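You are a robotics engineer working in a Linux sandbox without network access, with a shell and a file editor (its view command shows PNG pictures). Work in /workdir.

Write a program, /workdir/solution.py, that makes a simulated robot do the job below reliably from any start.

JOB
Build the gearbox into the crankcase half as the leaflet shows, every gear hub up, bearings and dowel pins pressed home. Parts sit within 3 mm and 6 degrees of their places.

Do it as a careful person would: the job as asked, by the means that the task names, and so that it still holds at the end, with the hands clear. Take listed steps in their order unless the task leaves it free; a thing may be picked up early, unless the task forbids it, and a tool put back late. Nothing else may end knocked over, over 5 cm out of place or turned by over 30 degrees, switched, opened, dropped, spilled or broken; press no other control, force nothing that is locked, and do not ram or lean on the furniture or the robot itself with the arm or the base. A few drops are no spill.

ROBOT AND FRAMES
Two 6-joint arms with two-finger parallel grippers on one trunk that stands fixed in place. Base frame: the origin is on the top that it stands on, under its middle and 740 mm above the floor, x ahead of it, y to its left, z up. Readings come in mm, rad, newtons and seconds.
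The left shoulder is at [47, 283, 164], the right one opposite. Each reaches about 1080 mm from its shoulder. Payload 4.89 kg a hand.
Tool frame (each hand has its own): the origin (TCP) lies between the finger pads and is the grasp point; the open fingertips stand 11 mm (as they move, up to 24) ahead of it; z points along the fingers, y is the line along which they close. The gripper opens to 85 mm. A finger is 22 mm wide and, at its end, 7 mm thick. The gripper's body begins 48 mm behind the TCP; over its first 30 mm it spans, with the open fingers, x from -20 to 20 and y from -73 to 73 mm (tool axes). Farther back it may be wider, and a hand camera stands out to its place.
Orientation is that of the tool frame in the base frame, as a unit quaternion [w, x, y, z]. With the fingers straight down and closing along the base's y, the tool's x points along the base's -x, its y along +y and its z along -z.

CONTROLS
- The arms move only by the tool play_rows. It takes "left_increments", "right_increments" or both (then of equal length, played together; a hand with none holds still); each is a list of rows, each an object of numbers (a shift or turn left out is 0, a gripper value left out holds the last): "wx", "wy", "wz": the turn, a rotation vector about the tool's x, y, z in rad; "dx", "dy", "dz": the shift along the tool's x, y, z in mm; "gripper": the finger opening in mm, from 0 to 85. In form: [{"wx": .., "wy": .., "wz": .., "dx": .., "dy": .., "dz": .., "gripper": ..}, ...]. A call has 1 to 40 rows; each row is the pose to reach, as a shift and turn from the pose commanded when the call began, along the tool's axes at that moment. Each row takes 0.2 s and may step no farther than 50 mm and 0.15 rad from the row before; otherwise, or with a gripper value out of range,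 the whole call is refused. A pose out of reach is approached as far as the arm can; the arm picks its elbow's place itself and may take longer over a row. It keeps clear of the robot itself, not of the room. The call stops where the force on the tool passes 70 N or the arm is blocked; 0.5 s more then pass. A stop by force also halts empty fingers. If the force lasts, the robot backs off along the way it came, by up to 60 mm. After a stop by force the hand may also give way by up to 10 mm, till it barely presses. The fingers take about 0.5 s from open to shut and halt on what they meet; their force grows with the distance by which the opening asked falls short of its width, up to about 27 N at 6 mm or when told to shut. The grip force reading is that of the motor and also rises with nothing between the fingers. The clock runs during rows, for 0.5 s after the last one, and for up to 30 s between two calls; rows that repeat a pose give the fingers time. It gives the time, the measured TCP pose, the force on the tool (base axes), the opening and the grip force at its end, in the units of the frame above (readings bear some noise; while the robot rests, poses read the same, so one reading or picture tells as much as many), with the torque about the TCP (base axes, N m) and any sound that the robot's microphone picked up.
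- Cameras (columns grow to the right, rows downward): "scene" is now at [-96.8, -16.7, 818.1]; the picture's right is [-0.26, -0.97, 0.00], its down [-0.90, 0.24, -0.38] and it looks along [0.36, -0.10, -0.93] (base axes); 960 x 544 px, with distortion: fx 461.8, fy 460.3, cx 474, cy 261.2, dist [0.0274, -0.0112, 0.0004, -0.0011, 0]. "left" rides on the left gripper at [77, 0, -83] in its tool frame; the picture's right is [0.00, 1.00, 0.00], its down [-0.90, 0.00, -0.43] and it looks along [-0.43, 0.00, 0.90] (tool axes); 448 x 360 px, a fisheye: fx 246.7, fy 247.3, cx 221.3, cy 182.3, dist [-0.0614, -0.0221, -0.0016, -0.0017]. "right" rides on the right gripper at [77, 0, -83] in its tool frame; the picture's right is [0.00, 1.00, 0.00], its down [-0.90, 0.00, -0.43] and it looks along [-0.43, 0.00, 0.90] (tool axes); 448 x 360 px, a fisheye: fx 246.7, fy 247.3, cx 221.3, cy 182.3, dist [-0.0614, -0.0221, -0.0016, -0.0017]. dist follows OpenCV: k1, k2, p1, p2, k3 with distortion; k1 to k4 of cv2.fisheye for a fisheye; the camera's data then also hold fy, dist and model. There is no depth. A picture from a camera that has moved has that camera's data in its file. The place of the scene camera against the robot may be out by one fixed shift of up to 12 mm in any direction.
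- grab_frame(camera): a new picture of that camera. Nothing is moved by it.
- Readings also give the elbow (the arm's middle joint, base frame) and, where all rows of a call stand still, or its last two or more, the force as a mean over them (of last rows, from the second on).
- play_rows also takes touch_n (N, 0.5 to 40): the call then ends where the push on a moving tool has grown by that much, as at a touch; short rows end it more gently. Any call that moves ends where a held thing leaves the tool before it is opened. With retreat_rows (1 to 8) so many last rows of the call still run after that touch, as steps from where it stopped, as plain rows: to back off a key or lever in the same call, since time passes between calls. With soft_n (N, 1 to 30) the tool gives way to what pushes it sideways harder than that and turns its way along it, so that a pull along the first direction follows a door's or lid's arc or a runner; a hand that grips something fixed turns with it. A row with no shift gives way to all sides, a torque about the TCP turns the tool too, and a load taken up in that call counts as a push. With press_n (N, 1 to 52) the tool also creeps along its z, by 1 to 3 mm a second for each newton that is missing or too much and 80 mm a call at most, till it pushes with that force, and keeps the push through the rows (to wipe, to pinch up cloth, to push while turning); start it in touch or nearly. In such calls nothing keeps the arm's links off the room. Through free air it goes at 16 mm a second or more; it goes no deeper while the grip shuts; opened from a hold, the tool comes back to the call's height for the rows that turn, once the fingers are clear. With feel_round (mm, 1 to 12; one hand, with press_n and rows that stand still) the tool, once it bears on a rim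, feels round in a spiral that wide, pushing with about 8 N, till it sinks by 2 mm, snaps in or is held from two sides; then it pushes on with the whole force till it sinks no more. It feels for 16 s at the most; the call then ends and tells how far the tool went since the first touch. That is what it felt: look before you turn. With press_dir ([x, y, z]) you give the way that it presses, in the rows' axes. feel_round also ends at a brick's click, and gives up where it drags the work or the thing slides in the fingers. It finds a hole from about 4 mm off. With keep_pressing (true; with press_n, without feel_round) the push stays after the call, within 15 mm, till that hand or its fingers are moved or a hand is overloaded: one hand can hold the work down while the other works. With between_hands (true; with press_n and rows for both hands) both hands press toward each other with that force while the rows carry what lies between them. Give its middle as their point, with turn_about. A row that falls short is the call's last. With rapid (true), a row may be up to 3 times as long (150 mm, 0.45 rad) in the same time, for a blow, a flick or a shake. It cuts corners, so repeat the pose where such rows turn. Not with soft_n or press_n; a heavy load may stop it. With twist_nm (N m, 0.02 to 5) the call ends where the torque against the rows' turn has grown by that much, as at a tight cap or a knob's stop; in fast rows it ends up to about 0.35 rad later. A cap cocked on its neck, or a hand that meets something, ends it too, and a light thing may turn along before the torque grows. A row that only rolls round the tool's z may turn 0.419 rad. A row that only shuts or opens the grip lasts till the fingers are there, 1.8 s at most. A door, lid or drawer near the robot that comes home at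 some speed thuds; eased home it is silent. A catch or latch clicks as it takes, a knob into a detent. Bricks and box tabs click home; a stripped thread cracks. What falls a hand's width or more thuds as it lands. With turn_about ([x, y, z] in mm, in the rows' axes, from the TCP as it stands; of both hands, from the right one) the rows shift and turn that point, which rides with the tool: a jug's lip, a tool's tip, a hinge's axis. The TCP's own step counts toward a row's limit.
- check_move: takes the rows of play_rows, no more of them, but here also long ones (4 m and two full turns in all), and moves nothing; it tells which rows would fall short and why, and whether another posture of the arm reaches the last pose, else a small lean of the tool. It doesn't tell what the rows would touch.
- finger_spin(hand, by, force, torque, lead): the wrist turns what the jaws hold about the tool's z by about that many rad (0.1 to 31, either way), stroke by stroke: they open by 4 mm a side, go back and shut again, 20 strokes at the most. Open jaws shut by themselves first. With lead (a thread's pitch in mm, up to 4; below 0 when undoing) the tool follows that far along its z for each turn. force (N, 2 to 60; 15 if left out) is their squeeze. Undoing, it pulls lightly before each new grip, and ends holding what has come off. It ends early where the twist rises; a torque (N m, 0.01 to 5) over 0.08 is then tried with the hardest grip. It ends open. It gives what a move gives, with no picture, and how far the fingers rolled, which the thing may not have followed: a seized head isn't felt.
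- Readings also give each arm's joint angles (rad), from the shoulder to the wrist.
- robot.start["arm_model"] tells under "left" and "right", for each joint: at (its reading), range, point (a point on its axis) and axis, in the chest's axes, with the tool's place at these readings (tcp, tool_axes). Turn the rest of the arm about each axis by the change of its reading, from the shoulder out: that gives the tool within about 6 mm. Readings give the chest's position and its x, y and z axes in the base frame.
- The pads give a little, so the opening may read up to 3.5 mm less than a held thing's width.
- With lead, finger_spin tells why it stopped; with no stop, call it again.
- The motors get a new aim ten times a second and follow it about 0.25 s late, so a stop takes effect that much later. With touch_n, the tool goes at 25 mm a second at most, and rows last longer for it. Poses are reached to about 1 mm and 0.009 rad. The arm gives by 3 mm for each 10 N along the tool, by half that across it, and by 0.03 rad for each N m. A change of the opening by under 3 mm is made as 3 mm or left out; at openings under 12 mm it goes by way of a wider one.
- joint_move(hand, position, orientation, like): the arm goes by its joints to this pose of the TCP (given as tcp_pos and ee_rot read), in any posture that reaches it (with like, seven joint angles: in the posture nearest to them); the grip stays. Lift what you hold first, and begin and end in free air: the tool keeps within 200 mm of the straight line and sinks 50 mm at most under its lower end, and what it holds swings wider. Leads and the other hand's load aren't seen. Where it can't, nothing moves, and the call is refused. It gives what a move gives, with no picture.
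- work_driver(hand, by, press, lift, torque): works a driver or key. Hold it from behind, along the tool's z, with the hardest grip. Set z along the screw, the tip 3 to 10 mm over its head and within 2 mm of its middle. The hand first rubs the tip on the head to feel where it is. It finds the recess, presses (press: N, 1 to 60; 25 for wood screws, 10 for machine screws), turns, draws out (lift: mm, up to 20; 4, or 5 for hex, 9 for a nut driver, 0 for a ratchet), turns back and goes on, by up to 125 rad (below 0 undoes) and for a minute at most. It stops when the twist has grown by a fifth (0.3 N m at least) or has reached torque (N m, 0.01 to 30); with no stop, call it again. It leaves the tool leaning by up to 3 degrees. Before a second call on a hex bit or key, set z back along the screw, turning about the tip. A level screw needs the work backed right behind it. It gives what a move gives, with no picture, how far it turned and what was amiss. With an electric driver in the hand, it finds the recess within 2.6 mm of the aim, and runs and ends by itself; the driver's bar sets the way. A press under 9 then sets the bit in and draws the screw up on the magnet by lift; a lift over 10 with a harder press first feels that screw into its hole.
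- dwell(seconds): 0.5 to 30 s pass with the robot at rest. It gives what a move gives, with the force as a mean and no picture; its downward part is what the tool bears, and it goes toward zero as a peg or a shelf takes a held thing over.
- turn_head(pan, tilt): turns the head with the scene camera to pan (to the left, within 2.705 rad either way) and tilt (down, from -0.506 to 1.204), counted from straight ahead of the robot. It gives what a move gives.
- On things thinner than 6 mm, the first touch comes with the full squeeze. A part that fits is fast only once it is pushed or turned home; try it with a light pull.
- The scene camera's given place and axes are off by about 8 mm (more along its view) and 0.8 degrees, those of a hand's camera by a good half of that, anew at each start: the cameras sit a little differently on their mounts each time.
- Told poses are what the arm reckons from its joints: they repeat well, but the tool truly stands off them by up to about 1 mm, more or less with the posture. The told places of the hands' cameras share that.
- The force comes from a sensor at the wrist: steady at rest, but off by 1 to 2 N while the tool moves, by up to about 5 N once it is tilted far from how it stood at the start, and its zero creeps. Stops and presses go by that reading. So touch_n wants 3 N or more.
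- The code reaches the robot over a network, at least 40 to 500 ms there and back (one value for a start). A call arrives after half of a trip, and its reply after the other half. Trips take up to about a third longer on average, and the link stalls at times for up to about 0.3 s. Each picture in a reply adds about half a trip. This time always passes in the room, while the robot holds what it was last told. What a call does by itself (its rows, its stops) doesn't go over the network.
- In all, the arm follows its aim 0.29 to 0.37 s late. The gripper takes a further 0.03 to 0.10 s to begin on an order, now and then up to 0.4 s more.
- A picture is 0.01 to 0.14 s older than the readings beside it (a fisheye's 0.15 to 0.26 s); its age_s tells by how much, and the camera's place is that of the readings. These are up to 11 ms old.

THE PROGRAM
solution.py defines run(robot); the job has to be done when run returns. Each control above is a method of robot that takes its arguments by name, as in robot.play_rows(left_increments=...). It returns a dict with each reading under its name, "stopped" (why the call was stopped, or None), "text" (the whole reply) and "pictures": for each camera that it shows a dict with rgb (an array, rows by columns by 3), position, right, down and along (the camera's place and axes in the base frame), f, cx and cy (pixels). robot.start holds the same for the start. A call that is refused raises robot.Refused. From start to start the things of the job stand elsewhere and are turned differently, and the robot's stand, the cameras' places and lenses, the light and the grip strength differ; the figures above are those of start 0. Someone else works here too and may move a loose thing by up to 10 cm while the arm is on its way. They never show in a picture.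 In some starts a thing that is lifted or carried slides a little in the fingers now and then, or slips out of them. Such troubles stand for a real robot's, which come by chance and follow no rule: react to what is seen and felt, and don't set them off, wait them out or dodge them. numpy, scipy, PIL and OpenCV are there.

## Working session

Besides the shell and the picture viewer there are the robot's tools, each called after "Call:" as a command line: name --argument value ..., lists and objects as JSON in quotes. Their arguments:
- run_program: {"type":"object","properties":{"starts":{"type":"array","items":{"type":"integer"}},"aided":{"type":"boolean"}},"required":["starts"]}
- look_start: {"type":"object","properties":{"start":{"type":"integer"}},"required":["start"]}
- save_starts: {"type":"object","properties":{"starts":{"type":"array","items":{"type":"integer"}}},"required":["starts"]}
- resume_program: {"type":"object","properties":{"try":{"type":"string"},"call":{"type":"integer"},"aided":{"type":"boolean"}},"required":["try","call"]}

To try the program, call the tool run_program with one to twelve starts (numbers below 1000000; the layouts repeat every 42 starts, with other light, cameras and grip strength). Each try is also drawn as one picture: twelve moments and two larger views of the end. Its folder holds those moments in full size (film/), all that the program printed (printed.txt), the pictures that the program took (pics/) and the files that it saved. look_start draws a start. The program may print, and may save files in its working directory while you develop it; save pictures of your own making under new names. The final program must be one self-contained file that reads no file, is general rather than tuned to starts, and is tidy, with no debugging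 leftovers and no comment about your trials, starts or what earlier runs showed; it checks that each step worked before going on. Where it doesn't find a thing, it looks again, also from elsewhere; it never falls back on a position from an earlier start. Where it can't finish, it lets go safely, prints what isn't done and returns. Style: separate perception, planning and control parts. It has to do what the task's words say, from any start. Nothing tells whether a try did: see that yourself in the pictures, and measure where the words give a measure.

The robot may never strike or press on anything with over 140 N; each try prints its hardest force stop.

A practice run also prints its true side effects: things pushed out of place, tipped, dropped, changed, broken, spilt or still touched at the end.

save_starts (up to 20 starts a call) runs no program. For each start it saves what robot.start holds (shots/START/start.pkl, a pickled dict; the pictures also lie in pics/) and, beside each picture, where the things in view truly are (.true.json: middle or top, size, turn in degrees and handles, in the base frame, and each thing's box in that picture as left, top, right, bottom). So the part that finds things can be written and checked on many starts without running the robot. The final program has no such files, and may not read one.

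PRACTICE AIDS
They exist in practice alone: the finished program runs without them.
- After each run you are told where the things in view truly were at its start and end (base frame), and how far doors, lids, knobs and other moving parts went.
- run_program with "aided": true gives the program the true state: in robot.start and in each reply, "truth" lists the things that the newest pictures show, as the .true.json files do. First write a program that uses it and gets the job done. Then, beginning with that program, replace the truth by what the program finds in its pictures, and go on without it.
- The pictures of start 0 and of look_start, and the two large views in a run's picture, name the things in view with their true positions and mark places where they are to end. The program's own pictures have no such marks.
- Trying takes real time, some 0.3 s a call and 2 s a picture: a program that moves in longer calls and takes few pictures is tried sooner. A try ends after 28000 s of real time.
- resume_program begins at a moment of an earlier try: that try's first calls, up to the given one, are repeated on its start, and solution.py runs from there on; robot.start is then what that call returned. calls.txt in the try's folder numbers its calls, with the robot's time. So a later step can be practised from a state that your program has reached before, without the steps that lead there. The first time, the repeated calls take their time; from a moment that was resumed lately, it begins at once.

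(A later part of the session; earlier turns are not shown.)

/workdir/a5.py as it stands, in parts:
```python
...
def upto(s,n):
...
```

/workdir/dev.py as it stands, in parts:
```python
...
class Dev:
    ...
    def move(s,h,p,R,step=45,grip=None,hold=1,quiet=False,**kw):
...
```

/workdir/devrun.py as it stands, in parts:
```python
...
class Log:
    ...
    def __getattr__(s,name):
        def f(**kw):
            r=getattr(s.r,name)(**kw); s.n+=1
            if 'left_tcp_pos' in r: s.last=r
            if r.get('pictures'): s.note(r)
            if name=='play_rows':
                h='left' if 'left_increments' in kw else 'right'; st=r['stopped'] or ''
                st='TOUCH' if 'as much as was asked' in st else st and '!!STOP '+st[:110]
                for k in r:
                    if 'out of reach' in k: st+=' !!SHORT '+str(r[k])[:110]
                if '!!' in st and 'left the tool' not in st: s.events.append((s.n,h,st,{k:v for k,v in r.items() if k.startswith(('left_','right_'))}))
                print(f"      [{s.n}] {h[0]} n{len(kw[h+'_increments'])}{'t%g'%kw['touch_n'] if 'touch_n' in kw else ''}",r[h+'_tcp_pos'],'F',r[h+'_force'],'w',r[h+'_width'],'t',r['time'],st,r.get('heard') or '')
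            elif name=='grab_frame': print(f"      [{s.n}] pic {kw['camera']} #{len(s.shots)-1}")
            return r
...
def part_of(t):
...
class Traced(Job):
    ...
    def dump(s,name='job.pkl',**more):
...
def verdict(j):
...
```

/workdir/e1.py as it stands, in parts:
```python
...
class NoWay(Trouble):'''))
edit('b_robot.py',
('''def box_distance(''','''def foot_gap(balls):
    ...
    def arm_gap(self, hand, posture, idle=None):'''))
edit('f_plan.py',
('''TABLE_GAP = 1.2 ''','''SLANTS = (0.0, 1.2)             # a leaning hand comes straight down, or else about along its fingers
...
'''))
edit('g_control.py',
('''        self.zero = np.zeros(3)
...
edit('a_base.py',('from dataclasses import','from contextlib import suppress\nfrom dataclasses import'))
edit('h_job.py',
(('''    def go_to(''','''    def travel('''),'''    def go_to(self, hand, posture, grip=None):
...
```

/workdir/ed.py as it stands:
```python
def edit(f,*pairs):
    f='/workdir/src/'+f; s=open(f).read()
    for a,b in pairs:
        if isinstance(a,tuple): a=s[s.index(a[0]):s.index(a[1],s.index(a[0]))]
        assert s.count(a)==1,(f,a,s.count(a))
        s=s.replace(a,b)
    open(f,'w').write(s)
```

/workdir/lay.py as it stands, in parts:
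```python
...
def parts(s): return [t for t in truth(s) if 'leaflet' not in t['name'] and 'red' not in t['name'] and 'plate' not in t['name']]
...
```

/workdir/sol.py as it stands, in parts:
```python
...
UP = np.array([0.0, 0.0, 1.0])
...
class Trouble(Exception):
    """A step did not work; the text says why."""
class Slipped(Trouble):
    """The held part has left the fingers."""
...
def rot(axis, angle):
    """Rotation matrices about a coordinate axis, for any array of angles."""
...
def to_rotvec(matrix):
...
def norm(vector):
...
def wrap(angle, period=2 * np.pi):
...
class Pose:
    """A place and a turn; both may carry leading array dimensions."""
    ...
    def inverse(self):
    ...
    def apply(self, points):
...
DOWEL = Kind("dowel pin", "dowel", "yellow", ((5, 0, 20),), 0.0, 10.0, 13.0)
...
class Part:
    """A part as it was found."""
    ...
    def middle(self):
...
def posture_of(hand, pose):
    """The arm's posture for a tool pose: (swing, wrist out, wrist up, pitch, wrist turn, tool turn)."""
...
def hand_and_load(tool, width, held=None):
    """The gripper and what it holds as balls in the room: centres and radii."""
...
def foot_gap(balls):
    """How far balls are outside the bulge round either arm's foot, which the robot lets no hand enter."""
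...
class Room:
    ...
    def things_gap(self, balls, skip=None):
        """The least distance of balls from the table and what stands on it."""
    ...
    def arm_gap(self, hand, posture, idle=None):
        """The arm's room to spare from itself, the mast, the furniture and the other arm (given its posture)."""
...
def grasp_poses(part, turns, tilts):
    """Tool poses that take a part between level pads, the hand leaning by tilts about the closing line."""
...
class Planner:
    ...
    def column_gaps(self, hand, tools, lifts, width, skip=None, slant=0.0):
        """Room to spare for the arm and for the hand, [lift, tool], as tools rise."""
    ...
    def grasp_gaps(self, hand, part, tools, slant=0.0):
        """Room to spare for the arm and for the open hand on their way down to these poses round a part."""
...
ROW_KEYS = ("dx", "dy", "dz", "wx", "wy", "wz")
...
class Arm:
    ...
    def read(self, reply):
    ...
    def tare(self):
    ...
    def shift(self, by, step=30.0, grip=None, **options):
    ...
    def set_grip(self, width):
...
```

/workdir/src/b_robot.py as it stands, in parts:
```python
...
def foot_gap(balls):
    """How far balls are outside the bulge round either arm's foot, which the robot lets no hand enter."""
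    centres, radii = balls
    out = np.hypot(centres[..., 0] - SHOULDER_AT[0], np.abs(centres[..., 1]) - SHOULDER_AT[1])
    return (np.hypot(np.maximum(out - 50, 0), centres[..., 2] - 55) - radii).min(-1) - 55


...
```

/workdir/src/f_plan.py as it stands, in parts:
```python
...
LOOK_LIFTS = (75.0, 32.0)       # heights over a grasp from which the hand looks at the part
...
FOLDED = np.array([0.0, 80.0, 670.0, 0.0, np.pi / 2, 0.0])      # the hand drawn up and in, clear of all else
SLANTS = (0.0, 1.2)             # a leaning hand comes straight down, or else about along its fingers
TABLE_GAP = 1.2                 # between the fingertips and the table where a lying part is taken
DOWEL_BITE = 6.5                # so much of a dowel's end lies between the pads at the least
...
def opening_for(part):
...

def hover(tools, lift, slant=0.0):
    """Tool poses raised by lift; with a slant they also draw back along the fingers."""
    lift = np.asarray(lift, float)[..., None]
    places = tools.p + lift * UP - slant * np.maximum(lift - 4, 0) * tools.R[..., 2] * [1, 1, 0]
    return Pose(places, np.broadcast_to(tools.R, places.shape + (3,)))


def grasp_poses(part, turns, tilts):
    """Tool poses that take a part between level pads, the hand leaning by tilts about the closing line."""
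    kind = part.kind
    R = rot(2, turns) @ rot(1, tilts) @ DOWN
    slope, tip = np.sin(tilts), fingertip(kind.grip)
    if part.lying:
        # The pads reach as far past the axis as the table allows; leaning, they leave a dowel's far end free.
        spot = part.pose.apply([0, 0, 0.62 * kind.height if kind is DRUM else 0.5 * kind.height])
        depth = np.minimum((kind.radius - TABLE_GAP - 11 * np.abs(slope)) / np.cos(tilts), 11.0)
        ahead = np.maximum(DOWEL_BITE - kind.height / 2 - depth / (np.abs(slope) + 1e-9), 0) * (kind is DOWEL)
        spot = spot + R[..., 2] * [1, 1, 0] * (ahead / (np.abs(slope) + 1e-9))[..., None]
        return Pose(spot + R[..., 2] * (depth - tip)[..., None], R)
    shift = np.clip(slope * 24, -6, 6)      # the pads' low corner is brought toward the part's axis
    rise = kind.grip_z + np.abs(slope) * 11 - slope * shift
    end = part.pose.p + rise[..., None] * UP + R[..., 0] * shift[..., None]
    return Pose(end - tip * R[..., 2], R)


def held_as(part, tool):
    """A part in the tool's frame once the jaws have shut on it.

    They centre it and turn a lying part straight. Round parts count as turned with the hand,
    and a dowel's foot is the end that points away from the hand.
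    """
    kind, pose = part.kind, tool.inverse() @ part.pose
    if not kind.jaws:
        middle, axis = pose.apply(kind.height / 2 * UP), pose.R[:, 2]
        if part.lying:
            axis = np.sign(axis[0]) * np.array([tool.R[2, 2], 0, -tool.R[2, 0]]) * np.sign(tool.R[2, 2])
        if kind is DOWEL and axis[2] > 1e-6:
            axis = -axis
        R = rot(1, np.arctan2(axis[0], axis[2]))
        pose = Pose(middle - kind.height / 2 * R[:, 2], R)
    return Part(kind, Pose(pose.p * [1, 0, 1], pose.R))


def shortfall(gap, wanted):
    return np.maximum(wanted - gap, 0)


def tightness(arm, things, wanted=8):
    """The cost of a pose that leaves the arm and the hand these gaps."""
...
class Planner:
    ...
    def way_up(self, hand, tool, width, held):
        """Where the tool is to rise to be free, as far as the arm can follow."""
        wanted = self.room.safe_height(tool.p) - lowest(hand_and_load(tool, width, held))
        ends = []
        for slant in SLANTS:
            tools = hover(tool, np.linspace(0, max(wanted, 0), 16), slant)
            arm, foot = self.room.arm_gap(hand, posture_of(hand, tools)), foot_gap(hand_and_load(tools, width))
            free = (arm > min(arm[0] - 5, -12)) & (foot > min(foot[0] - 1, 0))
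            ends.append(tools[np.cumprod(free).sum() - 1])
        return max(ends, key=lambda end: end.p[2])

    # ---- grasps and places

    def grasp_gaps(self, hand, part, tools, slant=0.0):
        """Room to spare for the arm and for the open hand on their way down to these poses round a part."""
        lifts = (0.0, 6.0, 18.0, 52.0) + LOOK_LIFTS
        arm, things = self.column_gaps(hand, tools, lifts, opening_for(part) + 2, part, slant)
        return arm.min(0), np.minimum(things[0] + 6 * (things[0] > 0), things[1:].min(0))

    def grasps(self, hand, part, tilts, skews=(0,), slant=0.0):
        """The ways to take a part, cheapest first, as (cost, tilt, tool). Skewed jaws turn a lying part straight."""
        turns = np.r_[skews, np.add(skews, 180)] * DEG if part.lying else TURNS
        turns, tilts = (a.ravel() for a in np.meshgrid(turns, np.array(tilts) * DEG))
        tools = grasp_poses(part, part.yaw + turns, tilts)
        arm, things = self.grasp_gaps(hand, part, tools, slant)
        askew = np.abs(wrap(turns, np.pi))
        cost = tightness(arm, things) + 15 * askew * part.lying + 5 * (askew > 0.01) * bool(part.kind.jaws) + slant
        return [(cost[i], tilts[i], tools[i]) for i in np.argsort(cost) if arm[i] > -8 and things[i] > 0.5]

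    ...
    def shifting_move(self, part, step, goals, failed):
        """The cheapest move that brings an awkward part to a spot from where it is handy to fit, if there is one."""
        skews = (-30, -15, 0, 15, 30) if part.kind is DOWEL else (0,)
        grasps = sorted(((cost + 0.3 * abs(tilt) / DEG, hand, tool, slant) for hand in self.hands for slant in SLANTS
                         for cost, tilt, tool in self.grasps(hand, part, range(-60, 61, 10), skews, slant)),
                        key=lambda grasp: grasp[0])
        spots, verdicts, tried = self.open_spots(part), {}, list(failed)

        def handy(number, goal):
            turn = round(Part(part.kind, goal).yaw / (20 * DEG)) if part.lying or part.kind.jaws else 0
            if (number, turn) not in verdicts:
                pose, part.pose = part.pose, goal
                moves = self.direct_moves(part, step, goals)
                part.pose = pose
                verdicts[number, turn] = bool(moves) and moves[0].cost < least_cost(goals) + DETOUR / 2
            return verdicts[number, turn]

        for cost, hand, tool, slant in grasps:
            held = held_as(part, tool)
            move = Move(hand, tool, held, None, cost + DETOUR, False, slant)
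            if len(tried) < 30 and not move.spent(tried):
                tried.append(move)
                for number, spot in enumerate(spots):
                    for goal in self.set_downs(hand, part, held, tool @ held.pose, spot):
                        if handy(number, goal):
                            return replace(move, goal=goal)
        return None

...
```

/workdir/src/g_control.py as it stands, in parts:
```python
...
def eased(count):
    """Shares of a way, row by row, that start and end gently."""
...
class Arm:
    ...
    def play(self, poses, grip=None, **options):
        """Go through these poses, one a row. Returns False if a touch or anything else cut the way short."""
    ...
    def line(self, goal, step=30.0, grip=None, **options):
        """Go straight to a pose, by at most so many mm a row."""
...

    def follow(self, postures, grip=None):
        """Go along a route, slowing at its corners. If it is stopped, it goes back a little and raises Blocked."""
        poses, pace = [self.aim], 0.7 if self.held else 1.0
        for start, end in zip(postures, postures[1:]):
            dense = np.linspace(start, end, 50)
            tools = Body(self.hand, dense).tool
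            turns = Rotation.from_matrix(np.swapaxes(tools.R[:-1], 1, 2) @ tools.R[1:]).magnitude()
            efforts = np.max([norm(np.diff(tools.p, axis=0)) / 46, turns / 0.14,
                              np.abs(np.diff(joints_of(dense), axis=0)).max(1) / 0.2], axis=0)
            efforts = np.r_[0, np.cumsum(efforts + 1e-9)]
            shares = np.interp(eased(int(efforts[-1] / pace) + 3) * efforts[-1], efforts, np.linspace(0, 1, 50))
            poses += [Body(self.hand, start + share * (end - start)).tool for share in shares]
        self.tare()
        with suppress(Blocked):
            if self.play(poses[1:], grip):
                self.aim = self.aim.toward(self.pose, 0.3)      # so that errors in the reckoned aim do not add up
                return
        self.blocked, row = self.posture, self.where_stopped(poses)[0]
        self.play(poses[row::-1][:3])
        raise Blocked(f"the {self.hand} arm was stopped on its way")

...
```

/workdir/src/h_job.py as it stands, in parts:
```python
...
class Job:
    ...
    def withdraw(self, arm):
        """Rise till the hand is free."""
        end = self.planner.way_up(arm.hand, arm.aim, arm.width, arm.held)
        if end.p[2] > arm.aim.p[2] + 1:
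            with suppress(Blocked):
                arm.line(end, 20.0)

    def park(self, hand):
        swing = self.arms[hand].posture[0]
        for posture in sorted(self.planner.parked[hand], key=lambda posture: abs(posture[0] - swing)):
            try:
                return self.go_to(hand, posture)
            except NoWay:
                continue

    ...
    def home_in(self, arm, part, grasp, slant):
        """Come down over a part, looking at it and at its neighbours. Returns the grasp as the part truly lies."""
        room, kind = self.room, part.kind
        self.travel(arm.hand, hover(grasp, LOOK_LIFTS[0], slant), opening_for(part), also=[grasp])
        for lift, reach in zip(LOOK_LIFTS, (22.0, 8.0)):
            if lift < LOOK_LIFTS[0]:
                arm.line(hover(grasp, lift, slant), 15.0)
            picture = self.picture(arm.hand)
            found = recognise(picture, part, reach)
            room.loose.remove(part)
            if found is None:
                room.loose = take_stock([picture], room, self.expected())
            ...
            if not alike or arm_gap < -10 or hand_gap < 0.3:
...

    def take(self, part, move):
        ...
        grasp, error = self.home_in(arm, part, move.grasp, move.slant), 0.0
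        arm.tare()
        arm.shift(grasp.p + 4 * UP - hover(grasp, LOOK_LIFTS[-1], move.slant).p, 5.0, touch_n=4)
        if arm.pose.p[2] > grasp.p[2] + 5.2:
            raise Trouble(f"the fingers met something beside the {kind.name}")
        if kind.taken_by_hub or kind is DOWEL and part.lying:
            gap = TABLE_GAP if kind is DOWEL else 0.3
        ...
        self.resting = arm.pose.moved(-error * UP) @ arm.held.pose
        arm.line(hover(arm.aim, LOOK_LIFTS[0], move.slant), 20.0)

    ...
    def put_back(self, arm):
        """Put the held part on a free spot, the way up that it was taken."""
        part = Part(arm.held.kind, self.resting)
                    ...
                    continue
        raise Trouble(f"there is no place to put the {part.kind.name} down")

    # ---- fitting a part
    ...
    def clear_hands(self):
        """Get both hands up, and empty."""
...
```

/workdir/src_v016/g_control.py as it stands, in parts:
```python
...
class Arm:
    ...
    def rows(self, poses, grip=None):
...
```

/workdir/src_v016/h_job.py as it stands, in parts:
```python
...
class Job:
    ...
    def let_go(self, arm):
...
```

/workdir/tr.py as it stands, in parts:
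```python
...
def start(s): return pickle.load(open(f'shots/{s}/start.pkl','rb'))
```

```bash
cd /workdir; cat > a14.py <<'E'
from a5 import *
for s in (1,3,15,18,27):
    r,P=upto(s,13); r.loose=[p for p in [part_of(t) for t in parts(s)] if p.kind is DOWEL]; r.built=LEAFLET[:14]
    p=min(r.loose,key=lambda p:min(norm(p.middle[:2]-[60,y]) for y in (420,-420))); y=420*np.sign(p.middle[1])
    d=p.middle[:2]-[60,y]; print(s,p.middle,'dist',norm(d).round(),'az',round(np.arctan2(d[1],d[0])/DEG),'axis-radial',round(wrap(p.yaw-np.arctan2(d[1],d[0]),np.pi)/DEG))
    for h in HANDS:
      for slant in (0,1.2):
        turns=np.r_[-60:61:15,120:241:15]*DEG
        turns,tilts=(a.ravel() for a in np.meshgrid(turns,np.arange(-70,71,10)*DEG))
        tools=grasp_poses(p,p.yaw+turns,tilts); arm,th=P.grasp_gaps(h,p,tools,slant)
        ft=foot_gap(hand_and_load(tools,30)); ft2=foot_gap(hand_and_load(tools,20))
        o=np.argsort(-np.minimum(arm,th*3))[:6]
        print('    ',h,slant,[(round(wrap(turns[i],np.pi)/DEG),round(tilts[i]/DEG),round(arm[i]),round(th[i]),round(ft[i]),round(ft2[i])) for i in o])
E
python a14.py
```

```text
1 [168. 408.   5.] dist 109.0 az -6 axis-radial -37
     left 0 [(15, 40, 6, -9, 4, 4), (0, 50, 11, -13, -1, 0), (0, 60, 12, -13, 0, 2), (0, -50, 1, -14, -1, 0), (15, -40, 6, -14, 4, 4), (-15, 70, -9, -14, -3, -1)]
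     left 1.2 [(0, 40, 8, -4, -2, -1), (0, -40, 8, -4, -2, -1), (15, 40, 12, -7, 4, 4), (-15, -50, -2, -8, -6, -4), (-15, 50, -2, -8, -6, -4), (0, 50, 11, -9, -1, 0)]
     right 0 [(45, 30, -6, -5, 8, 8), (30, 30, -6, -7, 9, 9), (15, 30, -5, -9, 1, 2), (15, 40, 18, -9, 4, 4), (15, -30, 18, -11, 1, 2), (15, -20, 6, -11, -7, -7)]
     right 1.2 [(15, 30, -5, 2, 1, 2), (45, 30, -6, -3, 8, 8), (0, -40, 8, -4, -2, -1), (0, 40, 8, -4, -2, -1), (15, -20, 6, -7, -7, -7), (15, 40, 18, -7, 4, 4)]
3 [131. 332.   5.] dist 113.0 az -51 axis-radial 66
     left 0 [(-60, 50, 12, 1, 12, 12), (-60, 40, 5, 0, 12, 12), (-60, -40, 12, -1, 12, 12), (-60, -30, -6, 0, 13, 13), (-45, 50, 10, -4, 8, 8), (-60, -50, 1, -5, 12, 12)]
     left 1.2 [(-60, -30, 12, 8, 13, 13), (-60, 50, 12, 8, 12, 12), (-60, 40, 5, 8, 12, 12), (-45, -30, 3, 4, 6, 6), (-30, 50, 8, 1, 3, 4), (-60, -40, 25, -2, 12, 12)]
     right 0 [(-60, 50, 17, 1, 12, 12), (-60, -30, 30, 0, 13, 13), (-60, 40, 23, 0, 12, 12), (-60, 30, -2, 0, 13, 13), (-60, -40, 25, -1, 12, 12), (-60, -20, 11, -2, 7, 6)]
     right 1.2 [(-60, -30, 30, 8, 13, 13), (-60, 40, 23, 8, 12, 12), (-45, 40, 23, 6, 7, 8), (-60, 50, 17, 8, 12, 12), (-45, -30, 23, 4, 6, 6), (-60, -20, 11, 7, 7, 6)]
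15 [145. 353.   5.] dist 108.0 az -38 axis-radial 77
     left 0 [(-60, 70, -9, -3, 7, 7), (-60, 60, 12, -5, 5, 6), (-60, -50, 1, -7, 5, 5), (-60, 50, 12, -7, 5, 5), (-45, 70, -9, -8, 3, 4), (-60, -40, 4, -8, 5, 5)]
     left 1.2 [(-60, 60, 12, 4, 5, 6), (-60, 50, 20, 3, 5, 5), (-60, -40, 23, 3, 5, 5), (-60, -30, 1, 3, 4, 3), (-45, 60, 12, 0, 1, 3), (-45, 50, 8, -2, 0, 1)]
     right 0 [(-60, 70, -9, -3, 7, 7), (-60, 60, 12, -5, 5, 6), (-60, -50, 1, -7, 5, 5), (-60, 50, 26, -7, 5, 5), (-45, 70, -9, -8, 3, 4), (-60, 30, -6, -8, 4, 3)]
     right 1.2 [(-60, 60, 12, 4, 5, 6), (-60, -30, 20, 3, 4, 3), (-60, 50, 26, 3, 5, 5), (-60, 40, 18, 3, 5, 5), (-60, -40, 23, 3, 5, 5), (-60, -50, 1, 3, 5, 5)]
18 [295. 349.   5.] dist 245.0 az -17 axis-radial -70
     left 0 [(-45, -30, 48, 8, 104, 104), (-60, 30, 69, 8, 116, 119), (-30, -30, 48, 8, 88, 88), (-45, 30, 58, 8, 104, 104), (-30, 30, 42, 8, 88, 88), (30, 20, 51, 8, 115, 116)]
     left 1.2 [(-30, -30, 48, 8, 88, 88), (-15, -30, 41, 8, 75, 75), (-45, -30, 48, 8, 104, 104), (-60, 30, 69, 8, 116, 119), (-15, 30, 27, 8, 75, 75), (-30, 30, 42, 8, 88, 88)]
     right 0 [(45, 20, 27, 8, 59, 59), (30, 20, 30, 8, 67, 67), (30, 20, 79, 8, 115, 116), (60, 20, 28, 8, 53, 53), (15, 20, 36, 8, 63, 63), (-60, 20, 79, 8, 109, 110)]
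     right 1.2 [(30, 20, 79, 8, 115, 116), (45, 10, 83, 8, 88, 88), (0, -10, 54, 8, 71, 71), (0, 10, 54, 8, 71, 71), (-30, 10, 67, 8, 79, 79), (-15, 10, 60, 8, 74, 74)]
27 [  73. -117.    5.] dist 303.0 az 88 axis-radial 22
     left 0 [(-60, 50, -6, -9, 183, 185), (-60, 60, 2, -12, 185, 187), (-60, -50, -6, -14, 183, 185), (-45, 60, -10, -23, 189, 190), (15, 60, -67, -99, 185, 187), (30, 60, -42, -99, 179, 183)]
     left 1.2 [(-60, 50, -6, -10, 183, 185), (-60, -50, -6, -14, 183, 185), (-60, 60, 2, -17, 185, 187), (-45, 60, -10, -22, 189, 190), (15, 60, -68, -99, 185, 187), (30, 60, -43, -99, 179, 183)]
     right 0 [(45, 30, 45, 8, 116, 116), (45, 20, 43, 8, 121, 121), (60, 20, 41, 8, 128, 128), (45, -20, 43, 8, 121, 121), (15, 10, 26, 8, 138, 138), (45, 10, 43, 8, 127, 127)]
     right 1.2 [(45, 30, 45, 8, 116, 116), (60, 20, 41, 8, 128, 128), (45, 20, 43, 8, 121, 121), (45, -20, 43, 8, 121, 121), (60, 10, 37, 8, 129, 129), (45, 10, 43, 8, 127, 127)]
```

```bash
cd /workdir; cat > e2.py <<'E'
from ed import edit
edit('f_plan.py',
('''SLANTS = (0.0, 1.2)             # a leaning hand comes straight down, or else about along its fingers
''','''SLANTS = (0.0, 12.0, 24.0)      # a leaning hand comes straight down, or else from so far behind its grasp
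'''),
(('''def hover(''','''def grasp_poses('''),'''def hover(tools, lift, slant=0.0):
    """Tool poses raised by lift; on the first part of that way a leaning hand draws back by slant."""
    lift, ahead = np.asarray(lift, float)[..., None], tools.R[..., 2] * [1, 1, 0]
    back = np.interp(lift, (4, LOOK_LIFTS[-1]), (0, slant)) * ahead / np.maximum(norm(ahead), 0.1)[..., None]
    places = tools.p + lift * UP - back
    return Pose(places, np.broadcast_to(tools.R, places.shape + (3,)))


'''),
('''        ahead = np.maximum(DOWEL_BITE - kind.height / 2 - depth / (np.abs(slope) + 1e-9), 0) * (kind is DOWEL)
''','''        half = 3.5 + (kind.height / 2 - 3.5) * np.abs(np.cos(turns - part.yaw))
        ahead = np.maximum(DOWEL_BITE - half - depth / (np.abs(slope) + 1e-9), 0) * (kind is DOWEL)
'''),
(('''    They centre it and turn''','''def shortfall('''),'''    They centre it and turn a lying part straight, unless they take it by its ends. Round parts count as
    turned with the hand, and a dowel's foot is the end that points away from the hand.
    """
    kind, pose = part.kind, tool.inverse() @ part.pose
    middle, R, axis = pose.apply(kind.height / 2 * UP), pose.R, pose.R[:, 2]
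    if not kind.jaws and abs(axis[1]) < 0.8:
        if part.lying:
            axis = np.sign(axis[0]) * np.array([tool.R[2, 2], 0, -tool.R[2, 0]]) * np.sign(tool.R[2, 2])
        if kind is DOWEL and axis[2] > 1e-6:
            axis = -axis
        R = rot(1, np.arctan2(axis[0], axis[2]))
    return Part(kind, Pose(middle * [1, 0, 1] - kind.height / 2 * R[:, 2], R))


'''),
('''        askew = np.abs(wrap(turns, np.pi))
        cost = tightness(arm, things) + 15 * askew * part.lying + 5 * (askew > 0.01) * bool(part.kind.jaws) + slant
''','''        askew = 15 * np.abs(wrap(turns, np.pi / 2)) * part.lying + 4 * (np.abs(wrap(turns, np.pi)) > 0.01)
        cost = tightness(arm, things) + askew * (part.lying or bool(part.kind.jaws)) + 0.1 * slant
'''),
('''skews = (-30, -15, 0, 15, 30) if''','''skews = (-30, -15, 0, 15, 30, 80, 90, 100) if'''),
(('''        ends = []
        for slant''','''    # ---- grasps and places'''),'''        ways = []
        for slant in SLANTS:
            tools = hover(tool, np.linspace(0, max(wanted, 0), 16), slant)
            arm, foot = self.room.arm_gap(hand, posture_of(hand, tools)), foot_gap(hand_and_load(tools, width))
            free = (arm > min(arm[0] - 5, -12)) & (foot > min(foot[0] - 1, 0))
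            ways.append((tools.p[np.cumprod(free).sum() - 1, 2] - tool.p[2], slant))
        return max(ways, key=lambda way: way[0] - 0.01 * way[1])

'''),
('''"""Where the tool is to rise to be free, as far as the arm can follow."""''','''"""The lift and the slant by which the tool gets free, as far as the arm can follow."""'''))
edit('g_control.py',
('''    def follow(self''','''    def rise(self, lift, slant=0.0):
        self.play(hover(self.aim, share * lift, slant) for share in eased(int(lift / 20) + 3))

    def follow(self'''))
edit('h_job.py',
(('''        end = self.planner.way_up''','''    def park('''),'''        lift, slant = self.planner.way_up(arm.hand, arm.aim, arm.width, arm.held)
        if lift > 1:
            with suppress(Blocked):
                arm.rise(lift, slant)

'''),
('''        arm.line(hover(arm.aim, LOOK_LIFTS[0], move.slant), 20.0)''','''        arm.rise(LOOK_LIFTS[0], move.slant)'''))
E
python e2.py && python build.py && sed -i 's/(0,1.2)/SLANTS/; s/np.r_\[-60:61:15,120:241:15\]/np.r_[-30,-15,0,15,30,80,90,100,150,165,180,195,210,260,270,280]/; s/(1,3,15,18,27)/(1,3,15)/' a14.py && python a14.py; python t6.py 1 3 15 4
```

```text
1 [168. 408.   5.] dist 109.0 az -6 axis-radial -37
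     left 0.0 [(15, 40, 6, -10, 3, 4), (0, 50, 11, -13, -1, 0), (0, 60, 12, -13, 0, 2), (0, -50, 1, -14, -1, 0), (15, -40, 6, -14, 3, 4), (-15, 70, -9, -14, -3, -1)]
     left 12.0 [(0, -40, 8, -6, -2, -1), (0, 40, 8, -6, -2, -1), (15, 40, 12, -7, 3, 4), (0, 50, 11, -9, -1, 0), (-15, -50, -3, -11, -6, -4), (-15, 50, -3, -11, -6, -4)]
     left 24.0 [(0, -40, 8, -4, -2, -1), (0, 40, 8, -4, -2, -1), (15, 40, 12, -7, 3, 4), (-15, -50, -3, -8, -6, -4), (-15, 50, -3, -8, -6, -4), (0, 50, 11, -9, -1, 0)]
     right 0.0 [(30, 30, -7, -6, 8, 8), (15, 30, -5, -9, 1, 1), (15, 40, 18, -10, 3, 4), (15, -30, 18, -11, 1, 1), (15, -20, 6, -11, -7, -7), (0, 50, 11, -13, -1, 0)]
     right 12.0 [(15, 30, -5, 0, 1, 1), (0, -40, 8, -6, -2, -1), (0, 40, 8, -6, -2, -1), (30, 30, -7, -7, 8, 8), (15, 40, 18, -7, 3, 4), (15, -20, 6, -7, -7, -7)]
     right 24.0 [(15, 30, -5, 2, 1, 1), (0, -40, 8, -4, -2, -1), (0, 40, 8, -4, -2, -1), (15, -20, 6, -7, -7, -7), (15, 40, 18, -7, 3, 4), (30, 30, -7, -7, 8, 8)]
3 [131. 332.   5.] dist 113.0 az -51 axis-radial 66
     left 0.0 [(-80, 70, -9, -3, 7, 7), (-80, 60, 12, -5, 6, 6), (-90, 70, -9, -7, 4, 4), (-80, -50, 1, -7, 5, 5), (-80, 50, 18, -7, 5, 5), (-30, 60, 4, -8, 3, 5)]
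     left 12.0 [(-80, 60, 12, 4, 6, 6), (-80, 50, 27, 2, 5, 5), (-80, -40, 19, 2, 6, 6), (-80, 40, 9, 2, 6, 6), (-80, -50, 1, 2, 5, 5), (-90, 60, 12, -1, 2, 3)]
     left 24.0 [(-80, 60, 12, 4, 6, 6), (-80, -40, 24, 3, 6, 6), (-80, 50, 27, 3, 5, 5), (-80, 40, 9, 3, 6, 6), (-80, -50, 1, 3, 5, 5), (-90, 60, 12, 0, 2, 3)]
     right 0.0 [(-80, 60, 7, -5, 6, 6), (-80, -20, 9, -6, 0, 0), (-80, 50, 27, -7, 5, 5), (-80, -50, 1, -7, 5, 5), (-30, 60, 3, -8, 3, 5), (-80, 30, -7, -8, 5, 4)]
     right 12.0 [(-80, -30, 21, 2, 5, 4), (-80, 60, 7, 4, 6, 6), (-80, 50, 27, 2, 5, 5), (-80, -40, 24, 2, 6, 6), (-80, 40, 18, 2, 6, 6), (-80, -20, 9, 1, 0, 0)]
     right 24.0 [(-80, -30, 21, 4, 5, 4), (-80, -40, 24, 3, 6, 6), (-80, 40, 18, 3, 6, 6), (-80, 50, 27, 3, 5, 5), (-80, 60, 7, 4, 6, 6), (-80, -20, 9, 2, 0, 0)]
15 [145. 353.   5.] dist 108.0 az -38 axis-radial 77
     left 0.0 [(-80, 60, -1, -6, 5, 4), (-80, 50, 13, -8, 4, 4), (-80, -40, 2, -9, 5, 4), (-80, 40, 0, -9, 5, 4), (-90, 50, 13, -12, 1, 1), (-90, -40, 0, -13, 1, 1)]
     left 12.0 [(-80, 50, 24, 1, 4, 4), (-80, 40, 0, 0, 5, 4), (-90, 50, 13, -3, 1, 1), (-90, 40, 3, -3, 1, 1), (-80, 60, -1, -4, 5, 4), (80, 50, 11, -5, -1, 0)]
     left 24.0 [(-80, 50, 25, 2, 4, 4), (-80, 40, 0, 2, 5, 4), (-90, 40, 3, -1, 1, 1), (-90, 50, 13, -1, 1, 1), (80, 50, 11, -3, -1, 0), (80, 40, 7, -4, -1, -1)]
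     right 0.0 [(-80, -20, 4, -7, 2, 1), (-80, 50, -4, -8, 4, 4), (-80, -30, 20, -9, 5, 5), (-80, -40, 22, -9, 5, 4), (-80, 40, 13, -9, 5, 4), (-90, -20, 3, -12, -5, -5)]
     right 12.0 [(-80, -20, 4, 3, 2, 1), (-80, -30, 20, 1, 5, 5), (-80, 40, 13, 0, 5, 4), (-80, 50, -4, 1, 4, 4), (-90, -30, 16, -3, 0, -1), (-90, 40, 12, -3, 1, 1)]
     right 24.0 [(-80, -30, 20, 3, 5, 5), (-80, 40, 13, 2, 5, 4), (-80, -20, 4, 4, 2, 1), (-90, -30, 16, 0, 0, -1), (-90, 40, 12, -1, 1, 1), (-80, 50, -4, 2, 4, 4)]
1 [304. 408.] lr l7 l4 [smbl r12] l0 l0 l0 l0 l0 l0 l0 [shdr l12] l0 l0 l3 [dopi r50s] 20
3 [305. 207.] lr l7 l4 l0 l0 l0 l0 l0 l4 r0 l0 l0 [smba r14s] l0 l3 [dopi r30s] 17
15 [255. 158.] lr l7 l4 r0 l0 l0 [labl l16s] l0 l0 l0 [XSsi l12] l0(~) r0 l0 l3+1 [dopi r30s] 27
4 [305. 208.] lr l7 l4 l0 l0 [wish l27] r2 l0 l0 [XLbl l12] l0 [shdr l12] l0 l0 l3 l5 31
```

```bash
cd /workdir; cat > a15.py <<'E'
from a5 import *
s=1
r,P=upto(s,13); r.loose=[p for p in [part_of(t) for t in parts(s)] if p.kind is DOWEL]; r.built=LEAFLET[:14]
p=min(r.loose,key=lambda p:min(norm(p.middle[:2]-[60,y]) for y in (420,-420)))
for turn,tilt in [(a,b) for a in (0,15,30,100,180,195,210,280) for b in (-50,-40,-30,-20,20,30,40,50)]:
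    t=grasp_poses(p,p.yaw+np.array([turn])*DEG,np.array([tilt])*DEG)
    if t.R[0,0,2]>0: continue
    for sl in (24,):
        h=hover(t,np.array([0,6,18,32,52,75.])[:,None],sl); b=hand_and_load(h,30)
        print(turn,tilt,sl,'foot',foot_gap(b)[:,0].round(),'things',r.things_gap(b,p)[:,0].round(),'arm',[P.column_gaps(hd,t,(0,6,18,32,52,75.),30,p,sl)[0].min().round() for hd in HANDS])
E
python a15.py
```

```text
0 -50 24 foot [-1. -3.  1.  9. 10. 19.] things [-14.  -8.  -4.  -7.  -3.  16.] arm [np.float64(1.0), np.float64(1.0)]
0 -40 24 foot [-2. -4. -1.  7.  8. 17.] things [-3. -1.  3.  2. 11. 27.] arm [np.float64(8.0), np.float64(8.0)]
0 -30 24 foot [-8. -7. -1.  7.  8. 15.] things [ 2.  8. 12. 13. 24. 38.] arm [np.float64(-29.0), np.float64(5.0)]
0 -20 24 foot [-16. -15.  -3.   5.   6.  12.] things [ 2.  8. 19. 21. 30. 44.] arm [np.float64(-44.0), np.float64(1.0)]
15 -50 24 foot [ 4.  2.  6. 15. 16. 25.] things [-24. -18. -15. -14.   3.  11.] arm [np.float64(1.0), np.float64(1.0)]
15 -40 24 foot [ 3.  2.  5. 14. 15. 22.] things [-14. -13.  -5.   3.   9.  16.] arm [np.float64(20.0), np.float64(20.0)]
15 -30 24 foot [ 1.  2.  6. 14. 14. 21.] things [-11.  -9.  -4.   6.  11.  27.] arm [np.float64(-23.0), np.float64(18.0)]
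15 -20 24 foot [-7. -5.  5. 13. 12. 18.] things [-5. -3. -0.  7. 22. 42.] arm [np.float64(-40.0), np.float64(6.0)]
30 -50 24 foot [ 7.  6. 10. 20. 21. 29.] things [-46. -44. -34. -24. -17.  -8.] arm [np.float64(1.0), np.float64(1.0)]
30 -40 24 foot [ 8.  5. 10. 19. 19. 26.] things [-44. -40. -33. -23. -13.  -3.] arm [np.float64(25.0), np.float64(25.0)]
30 -30 24 foot [ 8.  7. 10. 19. 19. 25.] things [-38. -36. -32. -21.  -6.  17.] arm [np.float64(-20.0), np.float64(24.0)]
30 -20 24 foot [ 2.  4. 11. 18. 18. 23.] things [-23. -25. -21.  -7.  13.  36.] arm [np.float64(-37.0), np.float64(7.0)]
100 -50 24 foot [-19. -19. -15. -10.  -6.   5.] things [-0.  2.  5.  4. 15. 29.] arm [np.float64(-43.0), np.float64(-80.0)]
100 -40 24 foot [-25. -24. -15. -11.  -8.   3.] things [ 2.  8. 10. 12. 22. 38.] arm [np.float64(-37.0), np.float64(-80.0)]
100 -30 24 foot [-29. -28. -19. -12. -10.   2.] things [ 2.  8. 19. 22. 31. 46.] arm [np.float64(-52.0), np.float64(-80.0)]
100 -20 24 foot [-34. -32. -22. -10. -10.   1.] things [ 2.  8. 20. 29. 40. 52.] arm [np.float64(-75.0), np.float64(-80.0)]
180 20 24 foot [-16. -15.  -3.   5.   6.  12.] things [ 2.  8. 19. 21. 30. 44.] arm [np.float64(-44.0), np.float64(-22.0)]
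180 30 24 foot [-8. -7. -1.  7.  8. 15.] things [ 2.  8. 12. 13. 24. 38.] arm [np.float64(-29.0), np.float64(-4.0)]
180 40 24 foot [-2. -4. -1.  7.  8. 17.] things [ 2.  5.  6.  2. 11. 27.] arm [np.float64(8.0), np.float64(8.0)]
180 50 24 foot [-1. -3.  1.  9. 10. 19.] things [-9. -3. -2. -7. -3. 16.] arm [np.float64(11.0), np.float64(11.0)]
195 20 24 foot [-7. -5.  5. 13. 12. 18.] things [ 2.  8. 18. 21. 35. 45.] arm [np.float64(-40.0), np.float64(-28.0)]
195 30 24 foot [ 1.  2.  6. 14. 14. 21.] things [ 2.  6.  3.  5. 22. 40.] arm [np.float64(-23.0), np.float64(-5.0)]
195 40 24 foot [ 3.  2.  5. 14. 15. 22.] things [-7. -4. -7. -3.  7. 27.] arm [np.float64(12.0), np.float64(18.0)]
195 50 24 foot [ 4.  2.  6. 15. 16. 25.] things [-16. -14. -13. -12.  -1.  11.] arm [np.float64(23.0), np.float64(23.0)]
210 20 24 foot [ 2.  4. 11. 18. 18. 23.] things [ 2.  8. 13. 16. 36. 49.] arm [np.float64(-43.0), np.float64(-32.0)]
210 30 24 foot [ 8.  7. 10. 19. 19. 25.] things [-6. -7. -6. -0. 19. 43.] arm [np.float64(-20.0), np.float64(-7.0)]
210 40 24 foot [ 8.  5. 10. 19. 19. 26.] things [-21. -21. -23. -18.   2.  25.] arm [np.float64(6.0), np.float64(18.0)]
210 50 24 foot [ 7.  6. 10. 20. 21. 29.] things [-37. -36. -32. -28. -17.   6.] arm [np.float64(29.0), np.float64(30.0)]
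280 20 24 foot [-34. -32. -22. -10. -10.   1.] things [ 2.  8. 20. 29. 40. 52.] arm [np.float64(-96.0), np.float64(-80.0)]
280 30 24 foot [-29. -28. -19. -12. -10.   2.] things [ 2.  8. 19. 22. 31. 46.] arm [np.float64(-92.0), np.float64(-80.0)]
280 40 24 foot [-25. -24. -15. -11.  -8.   3.] things [ 2.  8. 10. 12. 22. 38.] arm [np.float64(-64.0), np.float64(-80.0)]
280 50 24 foot [-19. -19. -15. -10.  -6.   5.] things [-0.  2.  5.  4. 15. 29.] arm [np.float64(-36.0), np.float64(-80.0)]
```

```bash
cd /workdir; cat > e3.py <<'E'
from ed import edit
edit('b_robot.py',('.min(-1) - 55','.min(-1) - 51'))
edit('f_plan.py',('(-30, -15, 0, 15, 30, 80, 90, 100)','(-30, -20, -10, 0, 10, 20, 30, 80, 90, 100)'))
edit('h_job.py',
('''        self.travel(arm.hand, hover(grasp, LOOK_LIFTS[0], slant), opening_for(part), also=[grasp])''',
'''        way = [hover(grasp, lift, slant) for lift in np.linspace(LOOK_LIFTS[0], 0, 5)]
        self.travel(arm.hand, way[0], opening_for(part), also=way)'''),
('''        raise Trouble(f"there is no place to put the {part.kind.name} down")
''','''        arm.tare()
        arm.shift((arm.held.kind.radius - arm.pose.p[2]) * UP, 3.0, touch_n=3)
        arm.let_go(10)
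        self.withdraw(arm)
'''),
('''"""Put the held part on a free spot, the way up that it was taken."""''','''"""Put the held part on a free spot, the way up that it was taken; failing that, straight down."""'''))
E
python e3.py && python build.py && python t6.py 1 3 15
cat > drops.py <<'E'
from devrun import *
class Dropper(Traced):
    "drops parts on purpose, to see where they end and to try the recovery"
    rate=0.5; modes=('lift','over','over','low','mid'); first=None
    def arm_up(s):
        s.rng=np.random.default_rng(int(abs(s.robot.start['left_tcp_pos'][0]*10))); s.mode=None
        if s.first is None: s.first=s.rng.integers(0,12)
        if any(p.kind is DOWEL and norm(np.abs(p.middle[:2])-[60,420])<125 for p in s.room.loose): s.first=99
        print('first drop step',s.first); s.dropped=set()
    def prepare(s): super().prepare(); s.arm_up()
    def report(s,arm,kind):
        r=s.robot; r.dwell(seconds=1.0); o=[]
        for cam in (arm.hand,'scene'):
            r.grab_frame(camera=cam); o=o or r.seen.get(kind.name,[])
        print('   DROP',s.mode,kind.name,'tcp',arm.pose.p-s.room.case.p,[(np.array(t['centre'])-s.room.case.p,t['tilt'],t['yaw']) for t in o]); s.mode=None
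    def drop(s,arm):
        kind=arm.held.kind; held,arm.held=arm.held,None; arm.set_grip(min(arm.width+8,85)); arm.play([arm.aim]*4,0); s.report(arm,kind); raise Slipped(f'the {kind.name} was dropped')
    def take(s,part,move):
        super().take(part,move); n=len(s.room.built); s.mode=None
        if n>=s.first and n not in s.dropped and move.fits and s.rng.random()<s.rate: s.mode=s.rng.choice(s.modes); s.dropped.add(n); s.dump(f'held_{n}.pkl',move=move)
        if s.mode=='lift': s.drop(s.arms[move.hand])
    def travel(s,hand,tool,grip=None,also=()):
        arm=s.arms[hand]
        if arm.held and s.mode=='mid':
            play=arm.play
            def cut(poses,*a,**k):
                del arm.play; poses=list(poses); kind=arm.held.kind; arm.held=None; n=s.rng.integers(2,max(len(poses)-2,3))
                steps=[arm.aim.inverse()@p for p in poses[:n+2]]; rows=[dict(zip(ROW_KEYS,map(float,np.r_[t.p,to_rotvec(t.R)]))) for t in steps]; rows[n-1]['gripper']=min(arm.width+10,85)
                arm.read(s.robot.play_rows(**{hand+'_increments':rows})); arm.aim=arm.pose; arm.play([arm.aim]*4,0); s.report(arm,kind); raise Slipped(f'the {kind.name} was dropped')
            arm.play=cut
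        super().travel(hand,tool,grip,also)
        if arm.held and s.mode=='over': s.drop(arm)
    def lower(s,step,arm,end):
        if s.mode=='low': s.drop(arm)
        return super().lower(step,arm,end)
    def do_step(s,step):
        try: super().do_step(step)
        except Trouble as t:
            if step.kind.family=='gear' or len(s.room.built) not in s.dropped: raise
            print('GIVEN UP',step.kind.name,t); s.clear_hands(); s.room.built.append(step)
@logged
def run(r):
    made=[]
    def make(robot): made.append(Dropper(robot)); return made[0]
    made_mode=setattr(Dropper,'mode',None)
    sol.Job=make; sol.run(r)
    if made[0].room: verdict(made[0])
E
cat > solution.py <<'E'
import sys; sys.path.insert(0,"/workdir")
from drops import run
E
```

```text
1 [304. 408.] lr l7 l4 [smbl r12] l0 l0 l0 l0 l0 l0 l0 [shdr l12] l0 l0 l3 [dopi r31s] 23
3 [305. 207.] lr l7 l4 l0 l0 l0 l0 l0 l4 r0 l0 l0 [smba r13s] l0 l3 [dopi r27s] 20
15 [255. 158.] lr l7 l4 r0 l0 l0 [labl l16s] l0 l0 l0 [XSsi l12] l0(~) r0 l0 l3+1 [dopi r27s] 32
```

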